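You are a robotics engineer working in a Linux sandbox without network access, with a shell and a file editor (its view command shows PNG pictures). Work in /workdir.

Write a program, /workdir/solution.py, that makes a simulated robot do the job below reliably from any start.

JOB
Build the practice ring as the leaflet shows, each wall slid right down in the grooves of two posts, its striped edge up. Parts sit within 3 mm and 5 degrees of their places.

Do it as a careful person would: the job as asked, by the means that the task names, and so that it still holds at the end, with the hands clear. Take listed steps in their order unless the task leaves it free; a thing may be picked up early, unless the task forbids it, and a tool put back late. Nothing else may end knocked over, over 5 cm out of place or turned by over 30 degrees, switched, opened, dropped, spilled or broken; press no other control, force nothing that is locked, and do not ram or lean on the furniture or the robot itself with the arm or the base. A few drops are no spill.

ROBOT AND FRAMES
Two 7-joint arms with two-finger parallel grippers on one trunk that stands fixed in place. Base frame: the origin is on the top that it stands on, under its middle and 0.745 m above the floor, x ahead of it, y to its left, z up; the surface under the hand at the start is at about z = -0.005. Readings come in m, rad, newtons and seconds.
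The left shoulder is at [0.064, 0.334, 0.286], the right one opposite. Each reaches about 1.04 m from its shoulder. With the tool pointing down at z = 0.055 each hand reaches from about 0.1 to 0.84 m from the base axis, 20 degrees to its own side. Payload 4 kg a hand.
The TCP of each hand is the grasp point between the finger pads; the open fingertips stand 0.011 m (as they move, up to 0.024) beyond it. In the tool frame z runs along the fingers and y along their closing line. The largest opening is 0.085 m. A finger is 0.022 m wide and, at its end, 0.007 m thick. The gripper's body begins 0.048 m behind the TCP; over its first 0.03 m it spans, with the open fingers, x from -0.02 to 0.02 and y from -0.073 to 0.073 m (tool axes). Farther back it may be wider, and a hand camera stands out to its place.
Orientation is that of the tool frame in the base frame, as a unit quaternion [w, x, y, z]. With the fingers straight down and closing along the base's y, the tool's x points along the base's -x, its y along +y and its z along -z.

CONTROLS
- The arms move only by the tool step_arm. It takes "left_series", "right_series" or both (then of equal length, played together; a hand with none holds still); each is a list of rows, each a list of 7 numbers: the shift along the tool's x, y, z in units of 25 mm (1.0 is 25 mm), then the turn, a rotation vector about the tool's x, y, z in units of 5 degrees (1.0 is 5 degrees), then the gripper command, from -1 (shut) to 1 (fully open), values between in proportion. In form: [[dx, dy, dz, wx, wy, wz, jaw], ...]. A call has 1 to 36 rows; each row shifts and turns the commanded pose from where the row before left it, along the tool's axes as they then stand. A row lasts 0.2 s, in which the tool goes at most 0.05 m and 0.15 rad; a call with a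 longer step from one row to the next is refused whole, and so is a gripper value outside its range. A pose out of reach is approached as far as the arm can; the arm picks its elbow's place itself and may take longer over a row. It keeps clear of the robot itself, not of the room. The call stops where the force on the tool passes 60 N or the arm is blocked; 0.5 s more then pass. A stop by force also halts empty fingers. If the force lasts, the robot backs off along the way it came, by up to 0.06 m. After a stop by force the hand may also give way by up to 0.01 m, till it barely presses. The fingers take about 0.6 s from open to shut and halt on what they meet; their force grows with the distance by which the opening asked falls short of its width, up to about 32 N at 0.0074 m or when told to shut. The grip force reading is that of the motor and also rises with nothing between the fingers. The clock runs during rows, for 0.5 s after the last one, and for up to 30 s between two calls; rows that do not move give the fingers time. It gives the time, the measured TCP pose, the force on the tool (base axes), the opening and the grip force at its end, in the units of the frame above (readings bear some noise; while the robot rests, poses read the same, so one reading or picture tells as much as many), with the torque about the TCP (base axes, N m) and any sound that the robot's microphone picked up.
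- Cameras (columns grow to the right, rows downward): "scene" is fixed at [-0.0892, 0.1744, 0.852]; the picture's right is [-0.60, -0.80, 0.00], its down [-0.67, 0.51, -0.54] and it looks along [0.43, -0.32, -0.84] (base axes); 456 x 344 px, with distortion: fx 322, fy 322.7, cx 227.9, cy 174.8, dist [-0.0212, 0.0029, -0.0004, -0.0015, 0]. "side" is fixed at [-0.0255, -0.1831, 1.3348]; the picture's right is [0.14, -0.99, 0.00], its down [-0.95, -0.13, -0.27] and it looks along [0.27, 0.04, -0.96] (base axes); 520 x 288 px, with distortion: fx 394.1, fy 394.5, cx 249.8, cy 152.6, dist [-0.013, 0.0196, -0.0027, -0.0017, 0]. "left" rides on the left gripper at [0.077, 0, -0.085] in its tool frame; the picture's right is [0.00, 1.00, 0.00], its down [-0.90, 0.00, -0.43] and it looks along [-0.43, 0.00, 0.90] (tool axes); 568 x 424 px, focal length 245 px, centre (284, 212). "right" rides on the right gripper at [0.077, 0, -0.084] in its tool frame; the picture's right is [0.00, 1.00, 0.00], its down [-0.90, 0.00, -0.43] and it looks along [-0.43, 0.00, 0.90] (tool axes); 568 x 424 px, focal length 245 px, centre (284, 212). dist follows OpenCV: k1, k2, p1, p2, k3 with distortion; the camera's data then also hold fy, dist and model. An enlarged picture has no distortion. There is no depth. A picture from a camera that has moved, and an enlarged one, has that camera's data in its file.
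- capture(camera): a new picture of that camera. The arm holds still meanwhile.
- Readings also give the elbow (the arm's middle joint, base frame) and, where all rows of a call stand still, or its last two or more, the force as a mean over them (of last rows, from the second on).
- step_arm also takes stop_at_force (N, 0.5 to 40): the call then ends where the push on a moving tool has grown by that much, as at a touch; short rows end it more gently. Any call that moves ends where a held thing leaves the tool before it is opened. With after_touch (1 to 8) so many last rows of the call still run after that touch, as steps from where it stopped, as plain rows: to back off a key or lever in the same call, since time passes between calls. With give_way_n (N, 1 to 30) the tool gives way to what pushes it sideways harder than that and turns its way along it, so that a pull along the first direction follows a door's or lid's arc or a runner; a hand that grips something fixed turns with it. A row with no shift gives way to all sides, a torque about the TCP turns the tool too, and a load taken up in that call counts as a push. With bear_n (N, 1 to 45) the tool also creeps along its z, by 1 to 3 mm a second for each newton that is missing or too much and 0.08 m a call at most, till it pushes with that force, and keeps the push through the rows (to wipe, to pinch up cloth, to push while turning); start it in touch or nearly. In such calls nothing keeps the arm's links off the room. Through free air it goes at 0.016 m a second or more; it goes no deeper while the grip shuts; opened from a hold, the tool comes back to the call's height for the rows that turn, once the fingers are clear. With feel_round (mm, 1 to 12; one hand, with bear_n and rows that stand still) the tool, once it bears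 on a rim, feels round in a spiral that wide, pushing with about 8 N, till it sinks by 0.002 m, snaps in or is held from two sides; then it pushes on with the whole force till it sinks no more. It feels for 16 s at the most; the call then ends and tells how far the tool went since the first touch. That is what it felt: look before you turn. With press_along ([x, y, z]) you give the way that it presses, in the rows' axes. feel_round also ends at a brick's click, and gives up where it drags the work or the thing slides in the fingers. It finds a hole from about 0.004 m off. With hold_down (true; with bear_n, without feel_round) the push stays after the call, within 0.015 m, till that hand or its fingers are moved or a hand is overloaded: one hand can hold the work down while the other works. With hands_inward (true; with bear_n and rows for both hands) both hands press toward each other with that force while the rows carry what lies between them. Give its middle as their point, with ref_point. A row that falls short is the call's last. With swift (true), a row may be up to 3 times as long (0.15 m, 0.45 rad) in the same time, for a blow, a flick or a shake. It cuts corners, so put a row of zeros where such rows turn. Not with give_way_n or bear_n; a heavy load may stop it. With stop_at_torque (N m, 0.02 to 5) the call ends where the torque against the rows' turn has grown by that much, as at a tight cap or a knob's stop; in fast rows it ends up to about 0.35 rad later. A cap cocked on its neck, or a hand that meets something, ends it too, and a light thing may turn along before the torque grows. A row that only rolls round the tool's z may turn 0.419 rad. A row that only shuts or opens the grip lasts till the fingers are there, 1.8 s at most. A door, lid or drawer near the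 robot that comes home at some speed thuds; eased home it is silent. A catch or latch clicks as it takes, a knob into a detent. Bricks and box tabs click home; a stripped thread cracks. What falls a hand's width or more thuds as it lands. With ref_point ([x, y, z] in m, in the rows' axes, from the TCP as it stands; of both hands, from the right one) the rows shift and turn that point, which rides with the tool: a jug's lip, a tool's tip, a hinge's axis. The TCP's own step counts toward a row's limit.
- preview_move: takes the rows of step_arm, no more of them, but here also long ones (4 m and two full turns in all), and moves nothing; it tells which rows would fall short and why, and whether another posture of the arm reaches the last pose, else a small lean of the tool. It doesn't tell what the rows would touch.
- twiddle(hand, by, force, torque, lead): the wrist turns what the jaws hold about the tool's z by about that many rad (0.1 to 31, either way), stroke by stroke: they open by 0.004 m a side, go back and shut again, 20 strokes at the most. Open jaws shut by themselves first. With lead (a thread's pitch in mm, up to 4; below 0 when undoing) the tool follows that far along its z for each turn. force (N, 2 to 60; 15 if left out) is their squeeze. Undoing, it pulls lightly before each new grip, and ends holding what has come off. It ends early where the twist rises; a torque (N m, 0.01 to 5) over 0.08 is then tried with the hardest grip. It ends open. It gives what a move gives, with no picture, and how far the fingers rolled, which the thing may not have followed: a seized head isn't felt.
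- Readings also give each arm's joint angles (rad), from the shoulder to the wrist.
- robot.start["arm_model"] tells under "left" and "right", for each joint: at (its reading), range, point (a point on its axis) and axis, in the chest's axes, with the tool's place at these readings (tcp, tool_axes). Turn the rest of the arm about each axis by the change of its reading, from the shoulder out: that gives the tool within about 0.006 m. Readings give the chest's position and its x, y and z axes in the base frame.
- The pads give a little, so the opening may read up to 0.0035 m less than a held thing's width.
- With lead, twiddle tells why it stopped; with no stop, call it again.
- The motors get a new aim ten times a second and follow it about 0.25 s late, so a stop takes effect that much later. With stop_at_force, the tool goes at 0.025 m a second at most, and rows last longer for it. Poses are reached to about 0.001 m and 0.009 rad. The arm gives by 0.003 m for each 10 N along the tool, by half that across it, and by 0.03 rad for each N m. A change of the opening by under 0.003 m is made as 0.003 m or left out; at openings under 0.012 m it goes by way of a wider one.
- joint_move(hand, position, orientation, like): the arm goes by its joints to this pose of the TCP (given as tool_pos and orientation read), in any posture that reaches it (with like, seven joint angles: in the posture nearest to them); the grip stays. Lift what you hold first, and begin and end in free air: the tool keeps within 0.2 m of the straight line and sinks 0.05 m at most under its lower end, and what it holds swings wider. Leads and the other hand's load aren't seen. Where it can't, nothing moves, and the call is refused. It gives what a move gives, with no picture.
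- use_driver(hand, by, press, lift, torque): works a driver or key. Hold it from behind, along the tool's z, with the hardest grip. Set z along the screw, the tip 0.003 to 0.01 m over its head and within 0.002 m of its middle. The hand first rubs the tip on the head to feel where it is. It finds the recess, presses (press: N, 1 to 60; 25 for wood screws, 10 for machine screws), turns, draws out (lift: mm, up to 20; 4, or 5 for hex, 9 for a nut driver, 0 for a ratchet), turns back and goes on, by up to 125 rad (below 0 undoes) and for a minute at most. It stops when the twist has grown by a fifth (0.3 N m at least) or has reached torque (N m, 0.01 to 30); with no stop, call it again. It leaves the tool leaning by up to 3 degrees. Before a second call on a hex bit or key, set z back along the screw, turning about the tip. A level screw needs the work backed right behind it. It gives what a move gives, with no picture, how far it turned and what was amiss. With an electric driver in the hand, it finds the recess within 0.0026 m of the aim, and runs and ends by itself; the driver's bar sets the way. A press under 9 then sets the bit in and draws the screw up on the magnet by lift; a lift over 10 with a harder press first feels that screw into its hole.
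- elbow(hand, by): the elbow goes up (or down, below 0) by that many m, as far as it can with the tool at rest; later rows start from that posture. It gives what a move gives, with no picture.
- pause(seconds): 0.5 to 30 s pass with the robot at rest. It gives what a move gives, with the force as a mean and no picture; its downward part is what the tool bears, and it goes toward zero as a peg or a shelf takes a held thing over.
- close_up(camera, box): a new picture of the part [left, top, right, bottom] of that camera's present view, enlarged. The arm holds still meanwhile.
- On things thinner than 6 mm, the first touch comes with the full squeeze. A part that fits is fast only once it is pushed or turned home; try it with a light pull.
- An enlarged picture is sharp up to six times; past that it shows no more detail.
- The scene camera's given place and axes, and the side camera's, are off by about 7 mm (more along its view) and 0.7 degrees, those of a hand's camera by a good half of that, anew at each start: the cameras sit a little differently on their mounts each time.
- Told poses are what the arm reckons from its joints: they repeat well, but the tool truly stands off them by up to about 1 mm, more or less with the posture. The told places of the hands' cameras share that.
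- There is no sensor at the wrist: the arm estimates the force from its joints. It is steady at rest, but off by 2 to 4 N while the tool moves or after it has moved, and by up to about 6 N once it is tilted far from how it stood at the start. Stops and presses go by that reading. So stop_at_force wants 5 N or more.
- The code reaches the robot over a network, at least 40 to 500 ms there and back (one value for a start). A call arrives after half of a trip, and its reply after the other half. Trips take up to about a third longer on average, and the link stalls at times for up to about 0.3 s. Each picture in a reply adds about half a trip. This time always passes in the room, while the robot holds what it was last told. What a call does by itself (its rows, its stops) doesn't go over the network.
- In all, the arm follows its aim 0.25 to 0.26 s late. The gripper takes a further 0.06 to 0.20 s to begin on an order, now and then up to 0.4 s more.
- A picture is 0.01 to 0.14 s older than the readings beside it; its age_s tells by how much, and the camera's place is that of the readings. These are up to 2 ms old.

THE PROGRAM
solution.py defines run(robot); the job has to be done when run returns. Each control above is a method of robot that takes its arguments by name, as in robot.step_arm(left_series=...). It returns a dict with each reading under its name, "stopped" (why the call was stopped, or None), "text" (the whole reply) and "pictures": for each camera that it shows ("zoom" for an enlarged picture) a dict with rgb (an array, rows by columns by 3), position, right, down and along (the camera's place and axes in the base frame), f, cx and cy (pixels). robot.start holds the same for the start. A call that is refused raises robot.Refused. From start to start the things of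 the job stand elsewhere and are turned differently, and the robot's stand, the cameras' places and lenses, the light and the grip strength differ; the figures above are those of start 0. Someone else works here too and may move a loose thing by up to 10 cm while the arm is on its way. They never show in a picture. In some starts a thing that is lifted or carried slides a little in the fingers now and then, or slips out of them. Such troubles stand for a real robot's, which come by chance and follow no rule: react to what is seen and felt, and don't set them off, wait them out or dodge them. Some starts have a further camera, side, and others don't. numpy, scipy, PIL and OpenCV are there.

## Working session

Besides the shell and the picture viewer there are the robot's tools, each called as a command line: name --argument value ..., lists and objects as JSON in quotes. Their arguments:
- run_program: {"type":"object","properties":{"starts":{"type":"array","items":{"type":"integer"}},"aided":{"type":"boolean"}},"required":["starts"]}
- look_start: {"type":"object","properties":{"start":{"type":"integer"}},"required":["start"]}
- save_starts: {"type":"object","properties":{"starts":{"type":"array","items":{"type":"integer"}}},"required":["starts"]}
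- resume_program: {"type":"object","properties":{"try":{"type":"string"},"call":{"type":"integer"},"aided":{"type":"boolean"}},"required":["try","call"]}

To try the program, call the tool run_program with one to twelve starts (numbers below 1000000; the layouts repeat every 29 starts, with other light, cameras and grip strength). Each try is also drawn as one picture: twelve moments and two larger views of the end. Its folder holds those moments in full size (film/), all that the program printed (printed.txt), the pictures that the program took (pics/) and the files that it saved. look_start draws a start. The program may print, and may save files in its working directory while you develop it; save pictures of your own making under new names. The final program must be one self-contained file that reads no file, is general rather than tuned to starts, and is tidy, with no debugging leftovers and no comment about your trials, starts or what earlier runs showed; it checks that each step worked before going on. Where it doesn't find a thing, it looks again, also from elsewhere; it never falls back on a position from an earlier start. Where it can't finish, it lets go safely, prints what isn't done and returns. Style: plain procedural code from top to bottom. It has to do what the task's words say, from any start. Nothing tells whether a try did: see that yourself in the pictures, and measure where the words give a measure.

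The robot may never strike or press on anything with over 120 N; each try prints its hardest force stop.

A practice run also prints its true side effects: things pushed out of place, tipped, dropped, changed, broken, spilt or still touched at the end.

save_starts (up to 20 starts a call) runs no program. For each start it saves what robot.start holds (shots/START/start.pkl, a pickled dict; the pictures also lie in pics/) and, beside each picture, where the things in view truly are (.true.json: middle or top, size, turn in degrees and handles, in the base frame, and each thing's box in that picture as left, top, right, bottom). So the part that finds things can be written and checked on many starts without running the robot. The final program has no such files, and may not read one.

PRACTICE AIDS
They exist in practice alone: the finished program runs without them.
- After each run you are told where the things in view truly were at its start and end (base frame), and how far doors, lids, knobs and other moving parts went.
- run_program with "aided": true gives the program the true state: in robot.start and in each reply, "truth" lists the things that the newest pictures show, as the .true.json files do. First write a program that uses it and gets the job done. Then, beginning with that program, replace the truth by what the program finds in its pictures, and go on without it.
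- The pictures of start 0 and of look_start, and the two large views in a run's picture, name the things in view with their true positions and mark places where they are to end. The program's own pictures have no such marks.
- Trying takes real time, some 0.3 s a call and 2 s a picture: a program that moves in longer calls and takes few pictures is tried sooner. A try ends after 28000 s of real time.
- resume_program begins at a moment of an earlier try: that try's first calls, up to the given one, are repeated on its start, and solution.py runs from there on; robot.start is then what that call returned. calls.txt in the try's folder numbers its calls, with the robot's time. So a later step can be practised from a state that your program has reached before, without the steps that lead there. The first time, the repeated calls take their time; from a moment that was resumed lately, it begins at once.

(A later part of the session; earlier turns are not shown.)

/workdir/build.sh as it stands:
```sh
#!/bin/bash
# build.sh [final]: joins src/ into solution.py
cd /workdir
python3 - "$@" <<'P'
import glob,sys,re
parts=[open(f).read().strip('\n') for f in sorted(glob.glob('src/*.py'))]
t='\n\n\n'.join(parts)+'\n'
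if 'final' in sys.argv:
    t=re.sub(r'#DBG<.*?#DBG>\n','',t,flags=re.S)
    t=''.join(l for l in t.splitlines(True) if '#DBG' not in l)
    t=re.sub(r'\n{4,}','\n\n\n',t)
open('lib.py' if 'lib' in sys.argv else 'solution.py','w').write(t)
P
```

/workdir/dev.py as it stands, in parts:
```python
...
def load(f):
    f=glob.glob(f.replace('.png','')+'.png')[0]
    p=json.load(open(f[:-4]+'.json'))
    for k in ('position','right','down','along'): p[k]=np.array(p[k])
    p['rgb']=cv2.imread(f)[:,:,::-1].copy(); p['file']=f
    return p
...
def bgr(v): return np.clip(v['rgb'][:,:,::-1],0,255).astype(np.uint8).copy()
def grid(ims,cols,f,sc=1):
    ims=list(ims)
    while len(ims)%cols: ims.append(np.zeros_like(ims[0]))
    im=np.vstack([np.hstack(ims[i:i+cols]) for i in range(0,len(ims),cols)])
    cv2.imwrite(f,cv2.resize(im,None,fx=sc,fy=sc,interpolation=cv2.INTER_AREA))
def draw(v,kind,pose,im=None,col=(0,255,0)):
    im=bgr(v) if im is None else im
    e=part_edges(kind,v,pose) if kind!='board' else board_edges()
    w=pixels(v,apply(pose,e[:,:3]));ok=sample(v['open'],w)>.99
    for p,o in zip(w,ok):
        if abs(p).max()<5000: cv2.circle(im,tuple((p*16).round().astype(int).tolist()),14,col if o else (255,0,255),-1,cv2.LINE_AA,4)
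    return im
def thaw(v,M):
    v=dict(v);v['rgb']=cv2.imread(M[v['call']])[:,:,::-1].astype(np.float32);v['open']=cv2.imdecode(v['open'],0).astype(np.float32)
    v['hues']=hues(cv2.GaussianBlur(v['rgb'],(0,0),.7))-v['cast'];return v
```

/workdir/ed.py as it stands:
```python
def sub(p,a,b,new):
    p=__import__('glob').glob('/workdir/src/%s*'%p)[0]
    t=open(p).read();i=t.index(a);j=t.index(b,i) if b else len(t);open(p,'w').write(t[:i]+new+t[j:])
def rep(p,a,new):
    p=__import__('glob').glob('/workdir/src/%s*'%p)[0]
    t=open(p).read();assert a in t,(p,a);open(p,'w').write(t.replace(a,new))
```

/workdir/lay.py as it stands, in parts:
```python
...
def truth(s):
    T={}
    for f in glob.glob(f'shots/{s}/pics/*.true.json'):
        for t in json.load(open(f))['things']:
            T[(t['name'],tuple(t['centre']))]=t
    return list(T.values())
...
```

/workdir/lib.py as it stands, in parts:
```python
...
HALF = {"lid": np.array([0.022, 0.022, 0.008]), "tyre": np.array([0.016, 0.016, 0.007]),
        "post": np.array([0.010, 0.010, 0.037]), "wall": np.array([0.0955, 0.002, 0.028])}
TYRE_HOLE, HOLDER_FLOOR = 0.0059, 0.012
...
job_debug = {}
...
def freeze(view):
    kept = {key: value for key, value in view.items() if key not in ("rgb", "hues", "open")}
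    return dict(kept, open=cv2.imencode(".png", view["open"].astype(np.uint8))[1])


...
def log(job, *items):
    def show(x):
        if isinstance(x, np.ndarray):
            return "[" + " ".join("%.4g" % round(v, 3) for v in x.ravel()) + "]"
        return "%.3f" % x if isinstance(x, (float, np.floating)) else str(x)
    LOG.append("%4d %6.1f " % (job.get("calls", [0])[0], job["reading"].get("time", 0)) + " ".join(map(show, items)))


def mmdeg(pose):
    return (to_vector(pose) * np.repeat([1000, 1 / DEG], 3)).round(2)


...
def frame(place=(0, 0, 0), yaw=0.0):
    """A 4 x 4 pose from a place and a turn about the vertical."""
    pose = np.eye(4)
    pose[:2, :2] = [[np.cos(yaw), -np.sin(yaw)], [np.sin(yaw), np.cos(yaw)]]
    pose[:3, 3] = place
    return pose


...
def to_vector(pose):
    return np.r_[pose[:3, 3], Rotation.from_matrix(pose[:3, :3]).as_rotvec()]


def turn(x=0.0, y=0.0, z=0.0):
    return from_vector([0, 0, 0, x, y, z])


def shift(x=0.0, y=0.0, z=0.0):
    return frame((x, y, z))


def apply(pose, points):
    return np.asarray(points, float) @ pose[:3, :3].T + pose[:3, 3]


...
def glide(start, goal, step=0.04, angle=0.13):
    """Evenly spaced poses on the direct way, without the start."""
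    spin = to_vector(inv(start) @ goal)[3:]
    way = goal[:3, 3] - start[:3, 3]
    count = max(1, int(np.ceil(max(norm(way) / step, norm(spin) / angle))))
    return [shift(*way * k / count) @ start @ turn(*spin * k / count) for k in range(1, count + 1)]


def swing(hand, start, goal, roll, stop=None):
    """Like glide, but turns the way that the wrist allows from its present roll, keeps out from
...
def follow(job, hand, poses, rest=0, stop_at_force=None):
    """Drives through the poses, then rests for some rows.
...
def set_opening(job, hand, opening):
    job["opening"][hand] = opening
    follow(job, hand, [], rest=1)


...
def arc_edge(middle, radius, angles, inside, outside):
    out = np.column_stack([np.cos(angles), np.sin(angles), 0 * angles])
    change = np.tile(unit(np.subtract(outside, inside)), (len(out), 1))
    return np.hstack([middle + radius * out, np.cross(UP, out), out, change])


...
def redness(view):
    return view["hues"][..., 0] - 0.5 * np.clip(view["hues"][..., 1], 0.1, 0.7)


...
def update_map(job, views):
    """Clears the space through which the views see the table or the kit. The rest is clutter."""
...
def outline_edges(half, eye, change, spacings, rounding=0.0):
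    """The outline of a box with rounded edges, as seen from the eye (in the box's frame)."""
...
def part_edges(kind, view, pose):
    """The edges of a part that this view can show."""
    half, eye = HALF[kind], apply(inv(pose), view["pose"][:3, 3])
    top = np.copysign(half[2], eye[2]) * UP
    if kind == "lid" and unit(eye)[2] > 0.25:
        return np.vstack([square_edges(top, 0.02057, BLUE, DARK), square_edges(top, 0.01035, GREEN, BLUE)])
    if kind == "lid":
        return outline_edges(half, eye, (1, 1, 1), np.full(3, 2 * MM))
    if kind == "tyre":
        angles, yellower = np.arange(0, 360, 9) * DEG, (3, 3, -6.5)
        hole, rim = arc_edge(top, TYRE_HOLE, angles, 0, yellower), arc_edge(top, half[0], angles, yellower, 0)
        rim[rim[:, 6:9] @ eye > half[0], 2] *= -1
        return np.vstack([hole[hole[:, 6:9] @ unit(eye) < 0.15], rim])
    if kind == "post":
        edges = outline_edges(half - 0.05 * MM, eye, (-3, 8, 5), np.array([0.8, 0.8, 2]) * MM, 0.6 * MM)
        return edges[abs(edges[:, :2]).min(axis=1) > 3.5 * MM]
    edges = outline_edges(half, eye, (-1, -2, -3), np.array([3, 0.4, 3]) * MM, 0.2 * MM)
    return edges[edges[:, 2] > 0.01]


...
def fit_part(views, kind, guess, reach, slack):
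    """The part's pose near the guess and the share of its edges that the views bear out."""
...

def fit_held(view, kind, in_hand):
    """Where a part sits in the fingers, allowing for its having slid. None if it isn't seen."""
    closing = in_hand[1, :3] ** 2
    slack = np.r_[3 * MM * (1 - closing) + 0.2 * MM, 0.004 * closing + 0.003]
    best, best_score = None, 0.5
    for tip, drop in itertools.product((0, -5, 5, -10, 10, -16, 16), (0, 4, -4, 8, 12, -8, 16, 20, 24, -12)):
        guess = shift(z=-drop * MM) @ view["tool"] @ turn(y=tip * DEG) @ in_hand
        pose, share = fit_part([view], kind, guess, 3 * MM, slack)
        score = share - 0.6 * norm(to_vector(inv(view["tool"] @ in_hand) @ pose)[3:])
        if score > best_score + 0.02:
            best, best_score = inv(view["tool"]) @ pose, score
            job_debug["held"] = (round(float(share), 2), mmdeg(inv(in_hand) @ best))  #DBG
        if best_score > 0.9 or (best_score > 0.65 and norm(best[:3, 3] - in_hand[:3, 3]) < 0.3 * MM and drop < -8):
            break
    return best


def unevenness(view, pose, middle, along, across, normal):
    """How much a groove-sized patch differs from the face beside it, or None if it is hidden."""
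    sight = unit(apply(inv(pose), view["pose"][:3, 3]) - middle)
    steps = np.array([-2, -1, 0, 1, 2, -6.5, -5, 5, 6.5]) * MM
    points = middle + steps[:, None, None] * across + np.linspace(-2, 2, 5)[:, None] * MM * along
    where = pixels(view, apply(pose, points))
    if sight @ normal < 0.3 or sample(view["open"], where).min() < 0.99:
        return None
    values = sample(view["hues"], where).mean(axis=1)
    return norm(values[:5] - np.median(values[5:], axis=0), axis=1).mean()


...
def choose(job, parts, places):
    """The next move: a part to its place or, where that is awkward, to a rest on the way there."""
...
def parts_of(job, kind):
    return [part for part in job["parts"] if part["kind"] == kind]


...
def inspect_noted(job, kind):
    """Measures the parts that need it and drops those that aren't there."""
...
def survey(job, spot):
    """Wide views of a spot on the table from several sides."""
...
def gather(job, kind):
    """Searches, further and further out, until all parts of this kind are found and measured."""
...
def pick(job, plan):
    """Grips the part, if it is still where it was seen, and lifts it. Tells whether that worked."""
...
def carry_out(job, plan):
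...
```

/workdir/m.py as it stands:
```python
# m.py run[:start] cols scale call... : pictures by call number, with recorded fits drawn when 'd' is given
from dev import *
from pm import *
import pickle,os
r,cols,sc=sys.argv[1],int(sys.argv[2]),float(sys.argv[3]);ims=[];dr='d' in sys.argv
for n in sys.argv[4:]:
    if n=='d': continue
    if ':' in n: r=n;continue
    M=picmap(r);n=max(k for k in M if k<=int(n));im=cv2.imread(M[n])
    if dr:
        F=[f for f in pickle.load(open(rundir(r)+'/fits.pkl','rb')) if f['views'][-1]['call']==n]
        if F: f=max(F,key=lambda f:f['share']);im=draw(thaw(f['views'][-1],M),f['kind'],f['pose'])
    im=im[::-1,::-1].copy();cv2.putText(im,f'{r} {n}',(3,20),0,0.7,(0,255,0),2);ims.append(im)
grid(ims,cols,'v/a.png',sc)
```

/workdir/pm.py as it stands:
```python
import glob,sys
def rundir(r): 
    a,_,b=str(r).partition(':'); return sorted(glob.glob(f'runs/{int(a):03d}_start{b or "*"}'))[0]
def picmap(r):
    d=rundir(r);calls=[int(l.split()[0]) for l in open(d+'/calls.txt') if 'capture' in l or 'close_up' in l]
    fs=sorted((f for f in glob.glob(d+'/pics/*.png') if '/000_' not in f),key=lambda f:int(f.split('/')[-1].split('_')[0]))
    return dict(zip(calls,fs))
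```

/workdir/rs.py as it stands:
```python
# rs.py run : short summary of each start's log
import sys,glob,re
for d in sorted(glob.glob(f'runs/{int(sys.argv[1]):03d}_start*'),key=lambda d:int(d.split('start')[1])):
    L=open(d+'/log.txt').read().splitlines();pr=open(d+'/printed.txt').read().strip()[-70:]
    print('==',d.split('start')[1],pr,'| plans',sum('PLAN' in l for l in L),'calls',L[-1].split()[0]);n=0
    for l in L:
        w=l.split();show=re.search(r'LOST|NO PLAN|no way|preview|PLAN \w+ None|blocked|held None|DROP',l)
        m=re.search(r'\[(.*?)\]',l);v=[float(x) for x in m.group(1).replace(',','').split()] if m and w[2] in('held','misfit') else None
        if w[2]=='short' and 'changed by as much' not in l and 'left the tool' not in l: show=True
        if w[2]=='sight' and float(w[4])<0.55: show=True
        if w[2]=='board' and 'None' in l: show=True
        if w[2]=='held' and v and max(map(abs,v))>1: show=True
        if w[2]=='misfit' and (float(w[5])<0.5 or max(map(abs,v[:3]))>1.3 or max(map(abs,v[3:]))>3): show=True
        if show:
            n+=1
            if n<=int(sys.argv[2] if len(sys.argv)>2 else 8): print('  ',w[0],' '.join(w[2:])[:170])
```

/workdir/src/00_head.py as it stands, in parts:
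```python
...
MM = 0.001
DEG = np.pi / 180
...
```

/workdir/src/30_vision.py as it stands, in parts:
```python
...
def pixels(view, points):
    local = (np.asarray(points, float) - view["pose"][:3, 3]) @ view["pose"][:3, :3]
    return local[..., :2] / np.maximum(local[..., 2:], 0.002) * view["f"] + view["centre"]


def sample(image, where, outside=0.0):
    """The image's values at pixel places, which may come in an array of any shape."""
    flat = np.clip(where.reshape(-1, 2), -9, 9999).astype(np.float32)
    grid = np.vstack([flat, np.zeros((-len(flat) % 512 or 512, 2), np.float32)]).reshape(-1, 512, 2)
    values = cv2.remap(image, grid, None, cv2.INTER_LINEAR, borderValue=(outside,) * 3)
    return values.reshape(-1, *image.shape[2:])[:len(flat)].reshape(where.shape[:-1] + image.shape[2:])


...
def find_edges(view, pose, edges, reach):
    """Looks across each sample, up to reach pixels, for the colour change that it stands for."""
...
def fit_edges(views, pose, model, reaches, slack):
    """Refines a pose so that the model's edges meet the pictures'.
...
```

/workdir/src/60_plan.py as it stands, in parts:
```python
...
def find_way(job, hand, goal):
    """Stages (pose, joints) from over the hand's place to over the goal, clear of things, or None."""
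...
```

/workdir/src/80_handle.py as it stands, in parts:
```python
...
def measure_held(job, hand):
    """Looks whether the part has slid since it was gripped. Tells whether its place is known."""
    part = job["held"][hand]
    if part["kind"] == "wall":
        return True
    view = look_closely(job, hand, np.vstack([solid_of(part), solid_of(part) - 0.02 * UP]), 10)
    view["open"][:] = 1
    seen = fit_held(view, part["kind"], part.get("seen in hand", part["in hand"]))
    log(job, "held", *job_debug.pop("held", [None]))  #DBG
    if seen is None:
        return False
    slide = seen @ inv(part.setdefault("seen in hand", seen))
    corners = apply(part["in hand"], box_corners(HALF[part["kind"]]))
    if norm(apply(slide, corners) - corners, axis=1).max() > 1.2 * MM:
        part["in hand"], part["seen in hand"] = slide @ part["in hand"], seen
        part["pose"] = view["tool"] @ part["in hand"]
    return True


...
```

```bash
cd /workdir && python3 - <<'E'
from ed import *
sub('55','def fit_held','def unevenness','''def fit_held(view, kind, in_hand, may_have_slid):
    """Where a part sits in the fingers, or None if it isn't seen."""
    closing = in_hand[1, :3] ** 2
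    slack = np.r_[3 * MM * (1 - closing) + 0.2 * MM, 0.004 * closing + 0.003]
    best, best_score = None, 0.45
    for tip, drop in itertools.product((0, -5, 5, -10, 10, -16, 16), (0, 4, -4, 8, 12, -8, 16, 20, 24, -12)):
        guess = shift(z=-drop * MM) @ view["tool"] @ turn(y=tip * DEG) @ in_hand
        pose, share = fit_part([view], kind, guess, 3 * MM, slack)
        moved = to_vector(inv(view["tool"] @ in_hand) @ pose)
        score = share - min(0.05, 15 * norm(moved[:3])) - 0.6 * norm(moved[3:])
        if score > best_score + 0.02:
            best, best_score = inv(view["tool"]) @ pose, score
            job_debug["held"] = (round(float(share), 2), mmdeg(inv(in_hand) @ best))  #DBG
        stayed = best_score > 0.65 and norm(best[:3, 3] - in_hand[:3, 3]) < 0.5 * MM
        if not may_have_slid or best_score > 0.9 or (stayed and drop < -8):
            break
    return best


''')
sub('80','    seen = fit_held(','    corners = apply(part["in hand"]','''    seen = fit_held(view, part["kind"], part.get("seen in hand", part["in hand"]), "seen in hand" in part)
    log(job, "held", *job_debug.pop("held", [None]))  #DBG
    part.setdefault("seen in hand", part["in hand"] if seen is None else seen)
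    if seen is None:
        return False
    slide = seen @ inv(part["seen in hand"])
''')
E
./build.sh lib; cat > t10.py <<'E'
# replay in-hand fits
from dev import *
from pm import *
import pickle
for r in sys.argv[1:]:
    M=picmap(r);F=pickle.load(open(rundir(r)+'/fits.pkl','rb'));out=[]
    for f in F:
        if f['by']=='sight_part': ih=inv(f['views'][0]['tool'])@f['pose'];first=True
        if f['by'] in('measure_held','fit_held'):
            v=thaw(f['views'][0],M);v['open'][:]=1
            q=fit_held(v,f['kind'],ih,not first);h=lib.job_debug.pop('held',None)
            if first: out.append('| %s %d'%(f['kind'],v['call']))
            out.append('NONE@%d'%v['call'] if q is None else '%.2f'%h[0]+(' %s@%d'%(h[1].round(1),v['call']) if abs(h[1]).max()>1.0 else ''))
            if q is not None and (first or abs(h[1]).max()>1.2): ih=q
            first=False
    print(r,' '.join(out))
E
python3 t10.py 12:1 12:7 12:12 12:25; python3 m.py 12:7 4 0.6 125 128 130 151
```

```text
12:1 | lid 119 1.00 1.00 1.00 | tyre 146 0.82 0.87 0.87 | post 173 0.75 0.75 0.83 0.86 0.87 0.84 0.91 0.89 0.88 0.81 [ 0.3  0.1 -5.3 -0.2  0.   0. ]@221 0.85 0.84 | post 303 0.86 0.91 0.78 [ 0.4 -0.2 -2.   0.   0.  -0. ]@309 | post 330 0.89 [ 0.1  0.9 -1.5 -0.6  0.1  0. ]@330 0.88 | post 378 0.90 0.91 0.92 | post 415 0.82 0.84 | post 451 0.94 0.89 0.84 | post 475 0.82 0.84 0.77 | post 504 0.88 0.80 0.91
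12:7 | lid 102 1.00 1.00 [ 0.  -0.  -1.5 -0.   0.   0. ]@104 1.00 | tyre 125 0.71 0.75 0.49 | tyre 149 0.56 0.52 | tyre 170 0.62 0.59 0.59 | post 198 0.89 0.83 0.90 | post 223 0.80 0.94 0.88 | post 252 0.91 0.88 0.95 [ 0.5  0.  -1.9 -0.   0.2 -0. ]@257 | post 279 0.91 0.88 0.80
12:12 | lid 132 1.00 1.00 1.00 | tyre 156 0.72 0.62 0.69 0.64 | post 184 0.98 0.92 0.91 [-0.   0.  -1.4 -0.2  0.1  0. ]@189 | post 207 0.85 0.87 0.80 | post 239 0.86 0.83 [-0.   0.3 -7.4  0.4 -0.1  0.1]@241 0.95 [-0.9 -0.2 -2.9  0.   0.3  0. ]@247 | post 267 0.81 0.87 | post 329 0.94 0.92 0.87 | post 364 0.86 0.82 | post 416 0.74 0.75 0.78 | post 446 0.94 0.97 0.99
12:25 | lid 121 1.00 1.00 1.00 | tyre 144 0.69 0.70 0.78 | post 170 0.88 0.86 0.98 | post 198 0.97 0.94 0.90 | post 225 0.85 0.92 0.77 | post 251 0.73 0.75 0.73 | post 279 0.91 0.87 0.84
```

View /workdir/v/a.png

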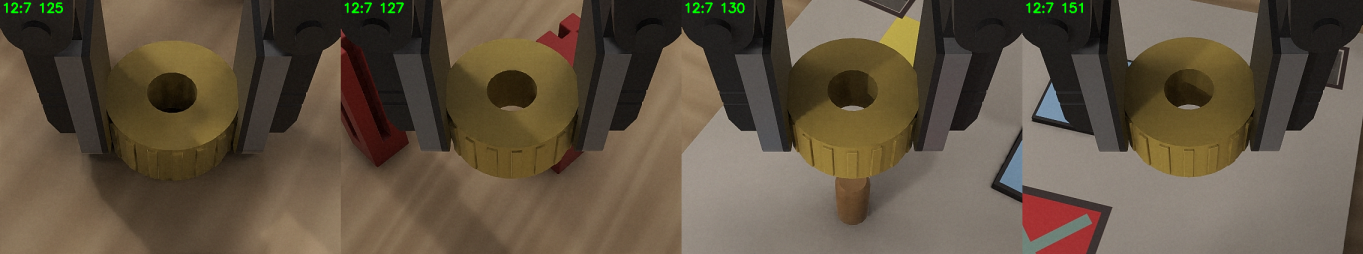

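```bash
cd /workdir && cat > t11.py <<'E'
from dev import *
from pm import *
import pickle
ims=[]
for r,c in [a.split('@') for a in sys.argv[1:]]:
    c=int(c);M=picmap(r);F=pickle.load(open(rundir(r)+'/fits.pkl','rb'))
    for f in F:
        if f['by']=='sight_part': ih=inv(f['views'][0]['tool'])@f['pose']
        if f['by'] in('measure_held','fit_held') and f['views'][0]['call']>=c:
            v=thaw(f['views'][0],M);v['open'][:]=1
            q=fit_held(v,f['kind'],ih,True);print(lib.job_debug.pop('held',0));q=ih if q is None else q
            im=draw(v,f['kind'],v['tool']@q)
            if f['kind']=='post': v['tint']=np.minimum(redness(v),.8)
            w,a,s,g=find_edges(v,v['tool']@q,part_edges(f['kind'],v,v['tool']@q),8)
            for p in w[g]: cv2.circle(im,tuple((p*16).round().astype(int).tolist()),20,(255,0,0),-1,cv2.LINE_AA,4)
            ims.append(im[::-1,::-1][:,84:484]);break
grid(ims,4,'v/a.png')
E
python3 t11.py 12:7@130 12:7@149 12:1@221 12:1@309 12:7@257 12:12@189 12:12@241 12:12@247
```

```text
(0.49, array([ 0.01,  0.07, -0.1 ,  0.  , -0.02, -0.  ]))
(0.56, array([ 0.03,  0.05, -0.07, -0.04, -0.01,  0.  ]))
(0.81, array([ 0.26,  0.12, -5.23, -0.22,  0.13,  0.03]))
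(0.8, array([-0.23, -0.13, -2.72, -0.05, -0.38, -0.05]))
(0.91, array([ 0.89,  0.07, -2.46, -0.04,  0.66,  0.  ]))
(0.89, array([ 0.06,  0.03, -1.49, -0.17,  0.19,  0.03]))
(0.85, array([-0.61,  0.34, -8.74,  0.47,  0.16,  0.15]))
(0.91, array([ -1.  ,   0.21, -10.44,   0.21,   0.18,   0.07]))
```

View /workdir/v/a.png

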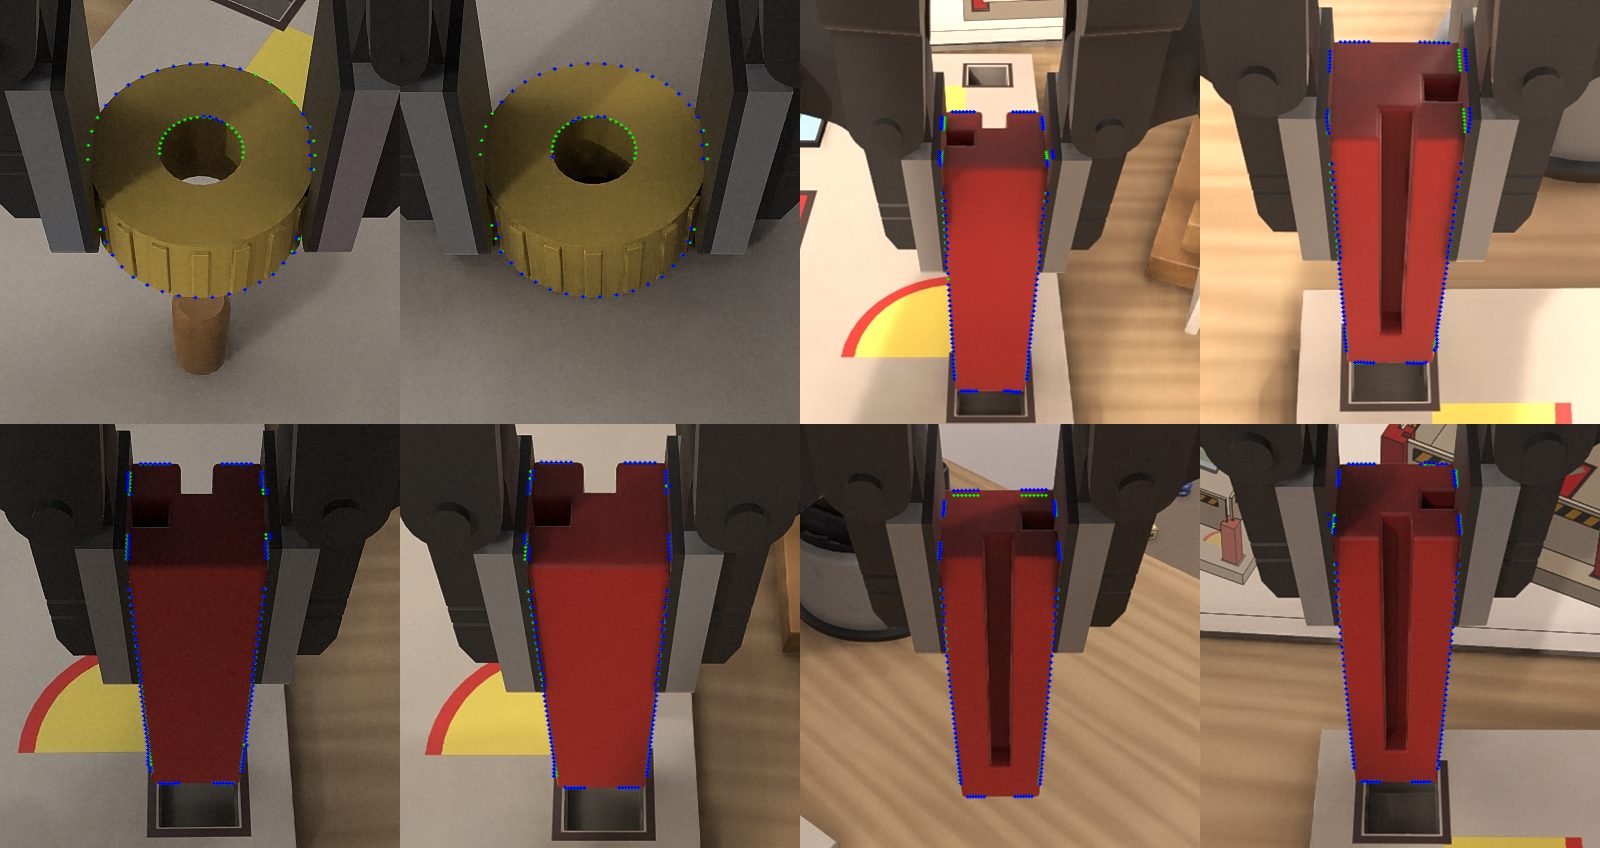

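```bash
cd /workdir && python3 - <<'E'
from ed import *
rep('55','''        angles, yellower = np.arange(0, 360, 9) * DEG, (3, 3, -6.5)
        hole, rim = arc_edge(top, TYRE_HOLE, angles, 0, yellower), arc_edge(top, half[0], angles, yellower, 0)
''','''        angles = np.arange(0, 360, 9) * DEG
        hole, rim = arc_edge(top, TYRE_HOLE, angles, 0, (1, 1, 0)), arc_edge(top, half[0], angles, (3, 3, -6.5), 0)
''')
E
./build.sh lib; python3 t10.py 12:7 12:12 | cut -c1-220
cat > h1.py <<'E'

def build(job):
    import pickle
    chance = np.random.default_rng(int(abs(job["board"][0, 3]) * 1e5))
    for _ in range(14):
        kind = next(place["kind"] for place in job["places"] if not place["part"])
        if not all(gather(job, each) for each in HALF) or kind == "wall":
            break
        plan = choose(job, [part for part in parts_of(job, kind) if not part["seated"]],
                      [place for place in job["places"] if place["kind"] == kind and not place["part"]])
        log(job, "PLAN", kind, plan["place"]["name"], plan["hand"], plan["cost"])
        carry_out(job, plan)
    job["reading"] = job["robot"].pause(seconds=0.5)
    log(job, "DROP checkpoint")
    pickle.dump({k: v for k, v in job.items() if k not in ("robot", "room")}, open("check.pkl", "wb"))
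    drops = []
    for k in range(4):
        parts = [part for part in parts_of(job, "wall") if not part["seated"]]
        if not parts: break
        plan = choose(job, parts, [job["places"][6 + k]])
        if not plan or not pick(job, plan): continue
        hand, part = plan["hand"], plan["part"]
        way = find_way(job, hand, job["board"] @ shift(z=0.088) @ plan["goal"] @ inv(part["in hand"]))
        u = chance.uniform(0.1, 1) * (len(way) - 1)
        for pose, joints in way[1:int(u) + 1]:
            swing(job, hand, pose, joints)
        rest = glide(job["aim"][hand], way[int(u) + 1][0], 0.03)
        follow(job, hand, rest[:int(u % 1 * len(rest))])
        set_opening(job, hand, 0.02); set_opening(job, hand, 0)
        views = survey(job, job["last seen"]["wall"])
        update_map(job, views)
        drops.append({"views": [freeze(v) for v in views], "truth": job["robot"].capture(camera=job["busy"]).get("truth"),
                      "job": pickle.dumps({k: v for k, v in job.items() if k not in ("robot", "room")})})
        log(job, "DROP", job["last seen"]["wall"], [v["call"] for v in views])
        inspect_noted(job, "wall")
    pickle.dump(drops, open("drops.pkl", "wb"))
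E
cat lib.py h1.py > solution.py
```

```text
12:7 | lid 102 1.00 1.00 [ 0.  -0.  -1.5 -0.   0.   0. ]@104 1.00 | tyre 125 0.81 0.79 0.78 | tyre 149 0.84 0.84 | tyre 170 0.83 0.86 0.78 | post 198 0.89 0.83 0.90 | post 223 0.80 0.94 0.88 | post 252 0.91 0.88 0.95 [ 0
12:12 | lid 132 1.00 1.00 1.00 | tyre 156 0.73 0.73 0.75 0.75 | post 184 0.98 0.92 0.91 [-0.   0.  -1.4 -0.2  0.1  0. ]@189 | post 207 0.85 0.87 0.80 | post 239 0.86 0.83 [-0.   0.3 -7.4  0.4 -0.1  0.1]@241 0.95 [-0.9 -0
```

run_program --starts '[0,2,5,9,25]' --aided true

```text
start 0: the program ran to its end; ended at 727 s after 491 calls; force stops 0; side effects: none; picture: runs/014_start0/film.png
truly, at the start (base frame, m): practice ring board middle [0.383, -0.1, 0.015], turned -73.0 degrees; corner post middle [0.14, 0.1, 0.032], turned -128.0 degrees; ring wall middle [0.463, -0.264, 0.035], turned 1.0 degrees; corner post middle [0.041, 0.093, 0.032], turned 53.0 degrees; ring wall middle [0.464, -0.3, 0.035], turned 1.0 degrees; corner post middle [0.218, 0.038, 0.032], turned -148.0 degrees; ring wall middle [0.465, -0.336, 0.035], turned 1.0 degrees; corner post middle [0.219, 0.125, 0.032], turned -2.0 degrees; ring wall middle [0.466, -0.372, 0.035], turned 1.0 degrees; pit lid middle [0.41, 0.17, 0.003], turned -20.0 degrees; small yellow tyre middle [0.348, 0.109, 0.002], turned 100.0 degrees; leaflet middle [0.617, -0.018, 0.128], turned -75.0 degrees; wall holder middle [0.464, -0.318, 0.008], turned -89.0 degrees; steel thumb nut middle [0.316, 0.264, 0.002], turned 105.0 degrees; white gear middle [0.245, 0.276, 0.003], turned -75.0 degrees; steel thumb nut middle [0.302, 0.317, 0.002], turned 105.0 degrees
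truly, at the end (base frame, m): practice ring board middle [0.383, -0.1, 0.015], turned -73.0 degrees; corner post middle [0.259, -0.033, 0.036], turned -74.0 degrees; ring wall middle [0.257, -0.073, 0.015], turned 15.0 degrees; corner post middle [0.451, 0.025, 0.036], turned -163.0 degrees; ring wall middle [0.469, -0.306, 0.039], turned 15.0 degrees; corner post middle [0.508, -0.167, 0.036], turned 107.0 degrees; ring wall middle [0.442, -0.2, 0.02], turned -21.0 degrees; corner post middle [0.316, -0.225, 0.036], turned 17.0 degrees; ring wall middle [0.451, -0.33, 0.03], turned 1.0 degrees; pit lid middle [0.436, -0.084, 0.007], turned -74.0 degrees; small yellow tyre middle [0.366, -0.043, 0.02], turned 28.0 degrees
Not in place: wall 1, wall 2, wall 3, wall 4

start 2: the program ran to its end; ended at 840 s after 566 calls; force stops 0; side effects: none; picture: runs/014_start2/film.png
truly, at the start (base frame, m): practice ring board middle [0.285, 0.021, 0.015], turned -99.0 degrees; corner post middle [0.072, 0.236, 0.032], turned -177.0 degrees; ring wall middle [0.309, -0.189, 0.035], turned 22.0 degrees; corner post middle [0.017, 0.215, 0.032], turned -177.0 degrees; ring wall middle [0.322, -0.223, 0.035], turned 22.0 degrees; corner post middle [0.023, 0.123, 0.032], turned 66.0 degrees; ring wall middle [0.336, -0.256, 0.035], turned 22.0 degrees; corner post middle [0.268, 0.205, 0.032], turned -49.0 degrees; ring wall middle [0.35, -0.289, 0.035], turned 22.0 degrees; pit lid middle [0.337, 0.21, 0.003], turned -98.0 degrees; small yellow tyre middle [0.143, 0.285, 0.002], turned -146.0 degrees; leaflet middle [0.544, 0.015, 0.128], turned -89.0 degrees; wall holder middle [0.329, -0.239, 0.008], turned -68.0 degrees; steel thumb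 nut middle [0.32, 0.362, 0.002], turned 91.0 degrees
truly, at the end (base frame, m): practice ring board middle [0.285, 0.021, 0.015], turned -99.0 degrees; corner post middle [0.368, -0.093, 0.036], turned 81.0 degrees; ring wall middle [0.264, -0.163, 0.01], turned 24.0 degrees; corner post middle [0.203, 0.136, 0.036], turned -100.0 degrees; ring wall middle [0.29, -0.163, 0.022], turned 101.0 degrees; corner post middle [0.171, -0.061, 0.036], turned -8.0 degrees; ring wall middle [0.313, -0.053, 0.019], turned 26.0 degrees; corner post middle [0.4, 0.104, 0.036], turned 171.0 degrees; ring wall middle [0.241, -0.165, 0.022], turned 49.0 degrees; pit lid middle [0.339, 0.012, 0.007], turned -99.0 degrees; small yellow tyre middle [0.295, 0.08, 0.02], turned 85.0 degrees
Not in place: wall 1, wall 2, wall 3, wall 4

start 5: the program ran to its end; ended at 593 s after 414 calls; force stops 0; side effects: none; picture: runs/014_start5/film.png
truly, at the start (base frame, m): practice ring board middle [0.44, -0.444, 0.019], turned -135.0 degrees; corner post middle [0.233, -0.395, 0.036], turned -31.0 degrees; ring wall middle [0.566, -0.613, 0.039], turned 19.0 degrees; corner post middle [0.223, -0.332, 0.036], turned 130.0 degrees; ring wall middle [0.578, -0.647, 0.039], turned 19.0 degrees; corner post middle [0.338, -0.27, 0.036], turned -27.0 degrees; ring wall middle [0.589, -0.681, 0.039], turned 19.0 degrees; corner post middle [0.282, -0.256, 0.036], turned -31.0 degrees; ring wall middle [0.601, -0.715, 0.039], turned 19.0 degrees; pit lid middle [0.439, -0.19, 0.007], turned -50.0 degrees; small yellow tyre middle [0.458, -0.075, 0.006], turned 15.0 degrees; wall holder middle [0.584, -0.664, 0.012], turned -71.0 degrees; leaflet middle [0.381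, 0.206, 0.132], turned -52.0 degrees; steel thumb nut middle [0.352, -0.07, 0.006], turned 128.0 degrees; steel thumb nut middle [0.318, -0.027, 0.006], turned 128.0 degrees; white gear middle [0.283, -0.087, 0.007], turned -52.0 degrees
truly, at the end (base frame, m): practice ring board middle [0.441, -0.444, 0.019], turned -135.0 degrees; corner post middle [0.582, -0.445, 0.04], turned 135.0 degrees; ring wall middle [0.388, -0.419, 0.019], turned 40.0 degrees; corner post middle [0.441, -0.302, 0.04], turned -135.0 degrees; ring wall middle [0.483, -0.566, 0.019], turned 91.0 degrees; corner post middle [0.44, -0.585, 0.04], turned 45.0 degrees; ring wall middle [0.591, -0.686, 0.027], turned 19.0 degrees; corner post middle [0.299, -0.443, 0.04], turned -46.0 degrees; ring wall middle [0.588, -0.534, 0.016], turned 57.0 degrees; pit lid middle [0.479, -0.483, 0.011], turned -135.0 degrees; small yellow tyre middle [0.483, -0.402, 0.024], turned -30.0 degrees
Not in place: wall 1, wall 2, wall 3, wall 4

start 9: the program ran to its end; ended at 548 s after 377 calls; force stops 0; side effects: none; picture: runs/014_start9/film.png
truly, at the start (base frame, m): practice ring board middle [0.338, 0.021, 0.013], turned -89.0 degrees; corner post middle [0.248, 0.22, 0.03], turned 170.0 degrees; ring wall middle [0.338, -0.191, 0.033], turned -14.0 degrees; corner post middle [0.094, 0.085, 0.03], turned -54.0 degrees; ring wall middle [0.33, -0.226, 0.033], turned -14.0 degrees; corner post middle [0.294, 0.229, 0.03], turned -139.0 degrees; ring wall middle [0.321, -0.261, 0.033], turned -14.0 degrees; corner post middle [0.236, 0.282, 0.03], turned 2.0 degrees; ring wall middle [0.312, -0.296, 0.033], turned -14.0 degrees; pit lid middle [0.422, 0.218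, 0.001], turned -16.0 degrees; small yellow tyre middle [0.168, 0.142, 0.0], turned 30.0 degrees; leaflet middle [0.593, 0.002, 0.126], turned -87.0 degrees; wall holder middle [0.325, -0.243, 0.006], turned -104.0 degrees
truly, at the end (base frame, m): practice ring board middle [0.338, 0.021, 0.013], turned -89.0 degrees; corner post middle [0.435, 0.124, 0.034], turned -179.0 degrees; ring wall middle [0.341, -0.186, 0.033], turned -14.0 degrees; corner post middle [0.44, -0.076, 0.034], turned 91.0 degrees; ring wall middle [0.341, -0.2, 0.031], turned -14.0 degrees; corner post middle [0.24, -0.081, 0.034], turned 2.0 degrees; ring wall middle [0.322, -0.256, 0.033], turned -14.0 degrees; corner post middle [0.236, 0.119, 0.034], turned -88.0 degrees; ring wall middle [0.314, -0.291, 0.033], turned -14.0 degrees; pit lid middle [0.393, 0.023, 0.005], turned -89.0 degrees; small yellow tyre middle [0.337, 0.081, 0.018], turned -60.0 degrees
Not in place: wall 1, wall 2, wall 3, wall 4

start 25: the program ran to its end; ended at 821 s after 528 calls; force stops 0; side effects: none; picture: runs/014_start25/film.png
truly, at the start (base frame, m): practice ring board middle [0.295, -0.052, 0.014], turned -95.0 degrees; corner post middle [0.084, 0.006, 0.031], turned 1.0 degrees; ring wall middle [0.204, -0.256, 0.034], turned 8.0 degrees; corner post middle [0.336, 0.225, 0.031], turned -79.0 degrees; ring wall middle [0.209, -0.292, 0.034], turned 8.0 degrees; corner post middle [0.275, 0.108, 0.031], turned -164.0 degrees; ring wall middle [0.215, -0.328, 0.034], turned 8.0 degrees; corner post middle [0.188, 0.134, 0.031], turned -29.0 degrees; ring wall middle [0.22, -0.363, 0.034], turned 8.0 degrees; pit lid middle [0.387, 0.142, 0.002], turned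 -98.0 degrees; small yellow tyre middle [0.311, 0.158, 0.001], turned 57.0 degrees; leaflet middle [0.535, -0.119, 0.126], turned -95.0 degrees; wall holder middle [0.212, -0.31, 0.007], turned -82.0 degrees
truly, at the end (base frame, m): practice ring board middle [0.295, -0.052, 0.014], turned -95.0 degrees; corner post middle [0.404, 0.038, 0.035], turned 175.0 degrees; ring wall middle [0.204, -0.193, 0.005], turned -7.0 degrees; corner post middle [0.386, -0.161, 0.035], turned 85.0 degrees; ring wall middle [0.222, -0.222, 0.049], turned -53.0 degrees; corner post middle [0.187, -0.142, 0.035], turned -5.0 degrees; ring wall middle [0.215, -0.33, 0.034], turned 8.0 degrees; corner post middle [0.205, 0.057, 0.035], turned -96.0 degrees; ring wall middle [0.241, -0.313, 0.047], turned 6.0 degrees; pit lid middle [0.35, -0.057, 0.006], turned -95.0 degrees; small yellow tyre middle [0.301, 0.008, 0.019], turned -38.0 degrees
Not in place: wall 1, wall 2, wall 3, wall 4
```

```bash
cd /workdir; python3 rs.py 14 14; cat > t12.py <<'E'
from dev import *
from pm import *
import pickle
ims=[]
for s in (0,2,5,9,25):
    r='14:%d'%s;M=picmap(r);D=pickle.load(open(rundir(r)+'/drops.pkl','rb'))
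    for k,d in enumerate(D):
        v=thaw(d['views'][0],M);j=pickle.loads(d['job']);c=pixels(v,np.r_[j['last seen']['wall'],0]).astype(int)
        im=cv2.resize(cv2.getRectSubPix(bgr(v),(240,200),(float(c[0]),float(c[1]))),None,fx=1.6,fy=1.6,interpolation=cv2.INTER_CUBIC)
        cv2.putText(im,f'{s}.{k}',(3,20),0,0.7,(0,255,0),2);ims.append(im)
print([t for t in D[1]['truth'] if 'wall' in t['name']][:2])
grid(ims,4,'v/a.png')
E
python3 t12.py
```

```text
== 0 Not in place: wall 1, wall 2, wall 3, wall 4 | plans 6 calls 487
   307 DROP checkpoint
   326 LOST wall [0.414 -0.249 0.132]
   348 DROP [0.414 -0.249] [330, 336, 342, 347]
   378 LOST wall [0.45 -0.321 0.129]
   399 DROP [0.45 -0.321] [382, 387, 393, 398]
   423 LOST wall [0.468 -0.272 0.18]
   443 DROP [0.468 -0.272] [427, 432, 437, 442]
   464 LOST wall [0.265 -0.101 0.132]
   487 DROP [0.265 -0.101] [469, 474, 480, 486]
== 2 Not in place: wall 1, wall 2, wall 3, wall 4 | plans 7 calls 562
   145 sight lid 0.000 [0 0 0 -0 -0 -0]
   367 DROP checkpoint
   382 LOST wall [0.28 -0.137 0.133]
   401 DROP [0.28 -0.137] [386, 390, 394, 400]
   438 LOST wall [0.303 -0.148 0.13]
   459 DROP [0.303 -0.148] [442, 447, 453, 458]
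   492 LOST wall [0.328 -0.078 0.136]
   511 DROP [0.328 -0.078] [496, 501, 505, 510]
   540 LOST wall [0.269 -0.185 0.129]
   562 DROP [0.269 -0.185] [545, 550, 556, 561]
== 5 Not in place: wall 1, wall 2, wall 3, wall 4 | plans 6 calls 410
   251 DROP checkpoint
   268 LOST wall [0.435 -0.422 0.141]
   289 DROP [0.435 -0.422] [273, 278, 283, 288]
   304 LOST wall [0.469 -0.572 0.14]
   325 DROP [0.469 -0.572] [308, 313, 319, 324]
   350 LOST wall [0.58 -0.653 0.134]
   371 DROP [0.58 -0.653] [354, 359, 365, 370]
   389 LOST wall [0.596 -0.551 0.138]
   410 DROP [0.596 -0.551] [393, 398, 403, 409]
== 9 Not in place: wall 1, wall 2, wall 3, wall 4 | plans 6 calls 372
   157 held 1.000 [0.01 0.01 -4.38 -0.03 0.19 -0.01]
   206 held 0.830 [-0.18 0.27 -1.27 -0.09 -0.08 0.01]
   295 DROP checkpoint
   313 LOST wall [0.324 -0.196 0.128]
   337 DROP [0.324 -0.196] [318, 323, 329, 336]
   368 sight wall 0.370 [0.01 -1.39 -0.01 0 -0 0.38]
   372 sight wall 0.390 [0.01 -1.39 -0 0 -0 0.38]
== 25 Not in place: wall 1, wall 2, wall 3, wall 4 | plans 7 calls 522
   229 held 1.000 [0.88 0.02 -1.04 0.04 0.72 -0.01]
   276 PLAN post None right 9.966
   296 held 0.890 [-1.53 -0.13 -0.43 0.22 -4.91 -0.02]
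   339 DROP checkpoint
   362 LOST wall [0.203 -0.198 0.131]
   392 DROP [0.203 -0.198] [366, 376, 386, 391]
   424 LOST wall [0.245 -0.226 0.13]
   449 DROP [0.245 -0.226] [428, 433, 442, 448]
   477 sight wall 0.000 [0 0 0 -0 0 0]
   481 LOST wall [0.242 -0.294 0.133]
   511 DROP [0.242 -0.294] [486, 494, 505, 510]
   522 sight wall 0.527 [-1.63 0.83 -0.12 0 0 -0.16]
[{'name': 'ring wall', 'centre': [0.204, -0.193, 0.005], 'size': [0.191, 0.004, 0.056], 'yaw': -8.0, 'tilt': 68, 'foot_top_z': [-0.007, 0.018]}, {'name': 'ring wall', 'centre': [0.221, -0.223, 0.049], 'size': [0.191, 0.004, 0.056], 'yaw': -52.0, 'tilt': 105, 'foot_top_z': [0.015, 0.082]}]
```

View /workdir/v/a.png

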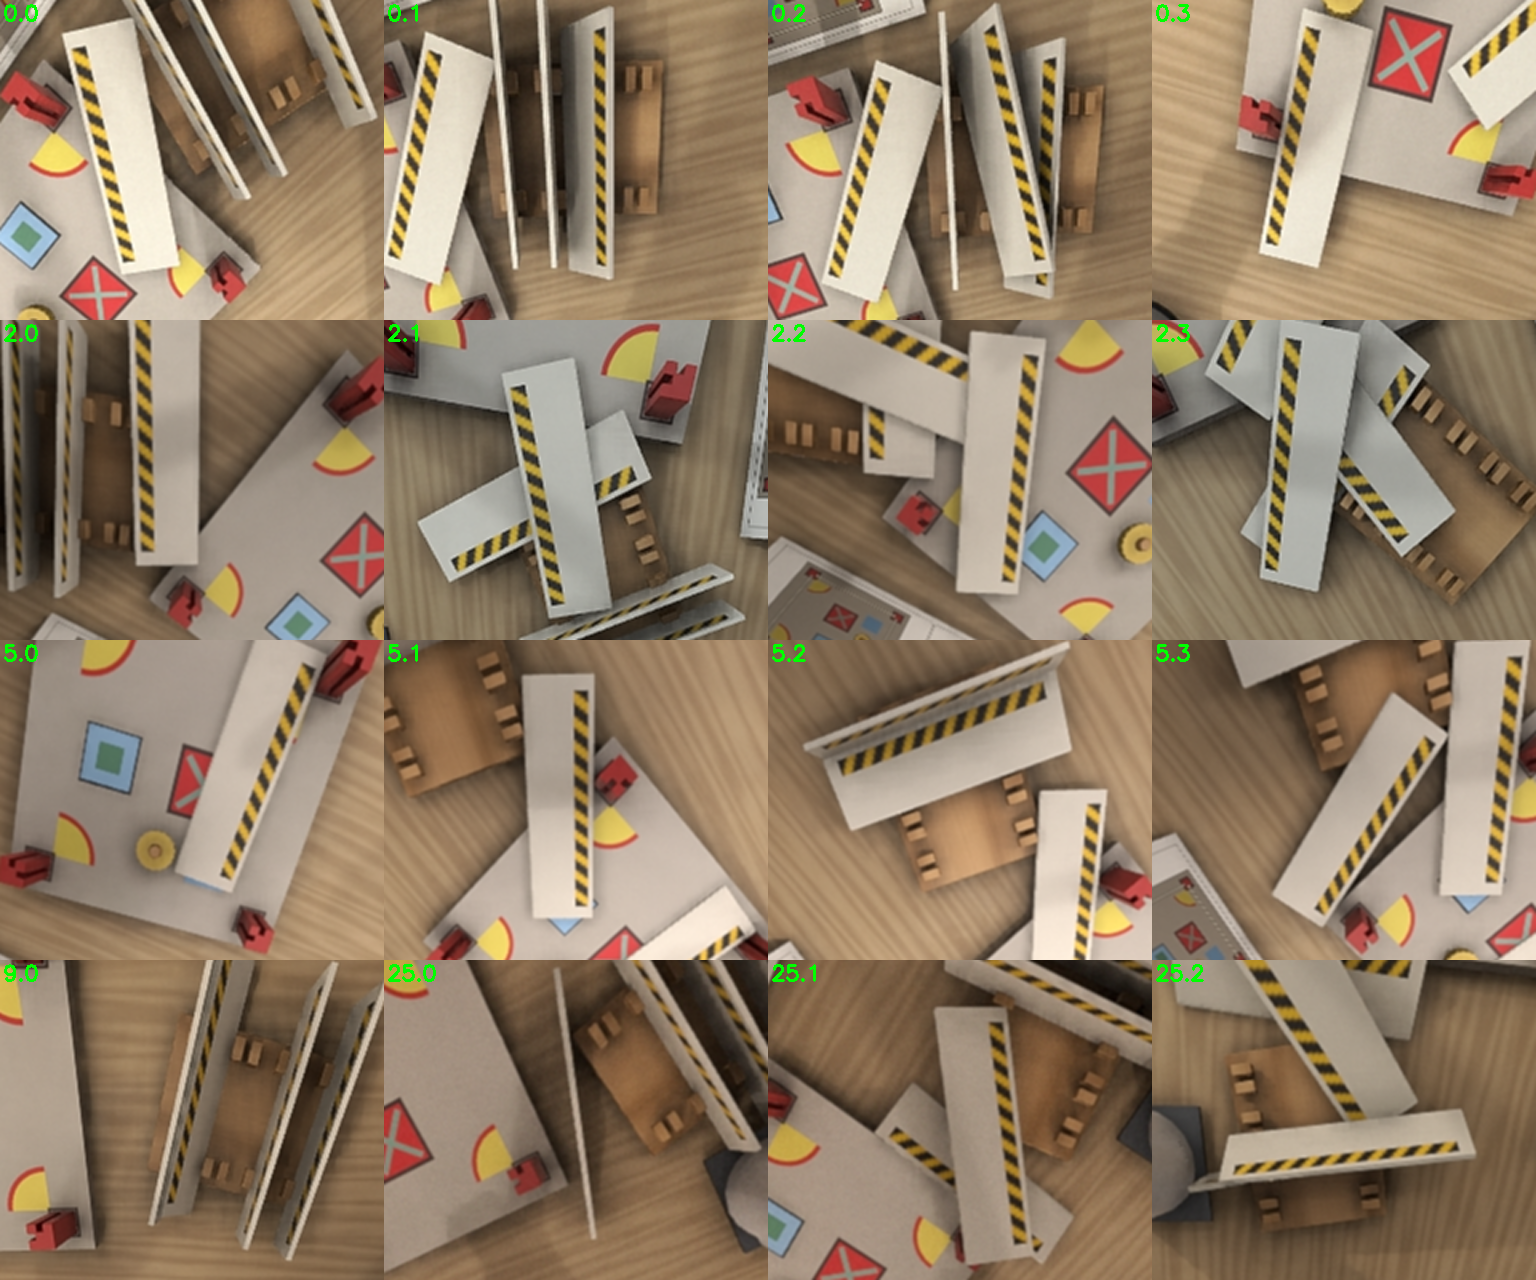

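```bash
cd /workdir && cat > t13.py <<'E'
from dev import *
from pm import *
import pickle
ims=[]
def rect(v,pose,u,w,ru,rw,res=0.00025):
    a,b=np.meshgrid(np.arange(-ru,ru,res),np.arange(rw,-rw,-res))
    im=sample(v['rgb'],pixels(v,apply(pose,a[...,None]*np.array(u)+b[...,None]*np.array(w))))[:,:,::-1].clip(0,255).astype(np.uint8).copy()
    for k in range(-10,11): x=int((k*.01+ru)/res);cv2.line(im,(x,0),(x,6 if k%5 else 14),(0,255,0));y=int((k*.01+rw)/res);cv2.line(im,(0,y),(6 if k%5 else 14,y),(0,255,0))
    return im,a,b
r='14:5';M=picmap(r);D=pickle.load(open(rundir(r)+'/drops.pkl','rb'))
d=D[1];views=[thaw(v,M) for v in d['views']]
print([t for t in truth(5) if 'holder' in t['name']])
best=[]
for c,yaw in(((.483,-.566,.019),91),((.388,-.419,.019),40)):
    if yaw==40: views=[thaw(v,M) for v in D[0]['views']]
    p,s=fit_edges(views,frame(c,yaw*DEG)@turn(x=np.pi/2),lambda v,p:outline_edges(HALF['wall'],apply(inv(p),v['pose'][:3,3]),(-1,-2,-3),np.array([3,1,3])*MM),np.array([6,3,1.5,1.5])*MM,np.repeat([.005,.1],3));print(s,mmdeg(p))
    im=np.mean([rect(v,p@shift(y=.002),(1,0,0),(0,0,-1),.11,.04)[0] for v in views],axis=0);_,a,b=rect(views[0],p,(1,0,0),(0,0,1),.11,.04);ims.append(im.astype(np.uint8))
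    pr=im[:,120:-120,0].mean(1);g=np.gradient(pr);i,j=np.argsort(g[55:-55])[[0,-1]]+55;print('band',b[i,0],b[j,0])
    pr=im[min(i,j)+4:max(i,j)-4,:,0].mean(0);g=np.gradient(pr);print(a[0,70+g[70:150].argmin()],a[0,730+g[730:810].argmax()])
j=pickle.loads(D[3]['job']);views=[thaw(v,M) for v in D[3]['views']];H=j['holder'];mid=H[0].copy();mid[:3,3]=np.mean([h[:3,3] for h in H],axis=0)
t=[rect(views[0],mid@shift(z=z),(1,0,0),(0,1,0),.088,.1,.0004)[0] for z in(-.028,-.014)]
ims.append(np.hstack(t));cv2.imwrite('v/a.png',np.vstack(ims))
E
python3 t13.py
```

```text
[{'name': 'wall holder', 'centre': [0.584, -0.664, 0.012], 'size': [0.15, 0.12, 0.026], 'yaw': -71.0, 'tilt': 0, 'foot_top_z': [-0.001, 0.025]}]
0.9044117647058824 [ 482.79 -566.12   20.51   72.52   71.79   69.68]
band 0.023249999999999986 0.011999999999999976
-0.08424999999999998 0.08475000000000017
0.800599700149925 [ 387.96 -418.72   19.75   87.35   31.66   31.01]
band 0.023499999999999986 0.012249999999999976
-0.08474999999999998 0.08450000000000017
```

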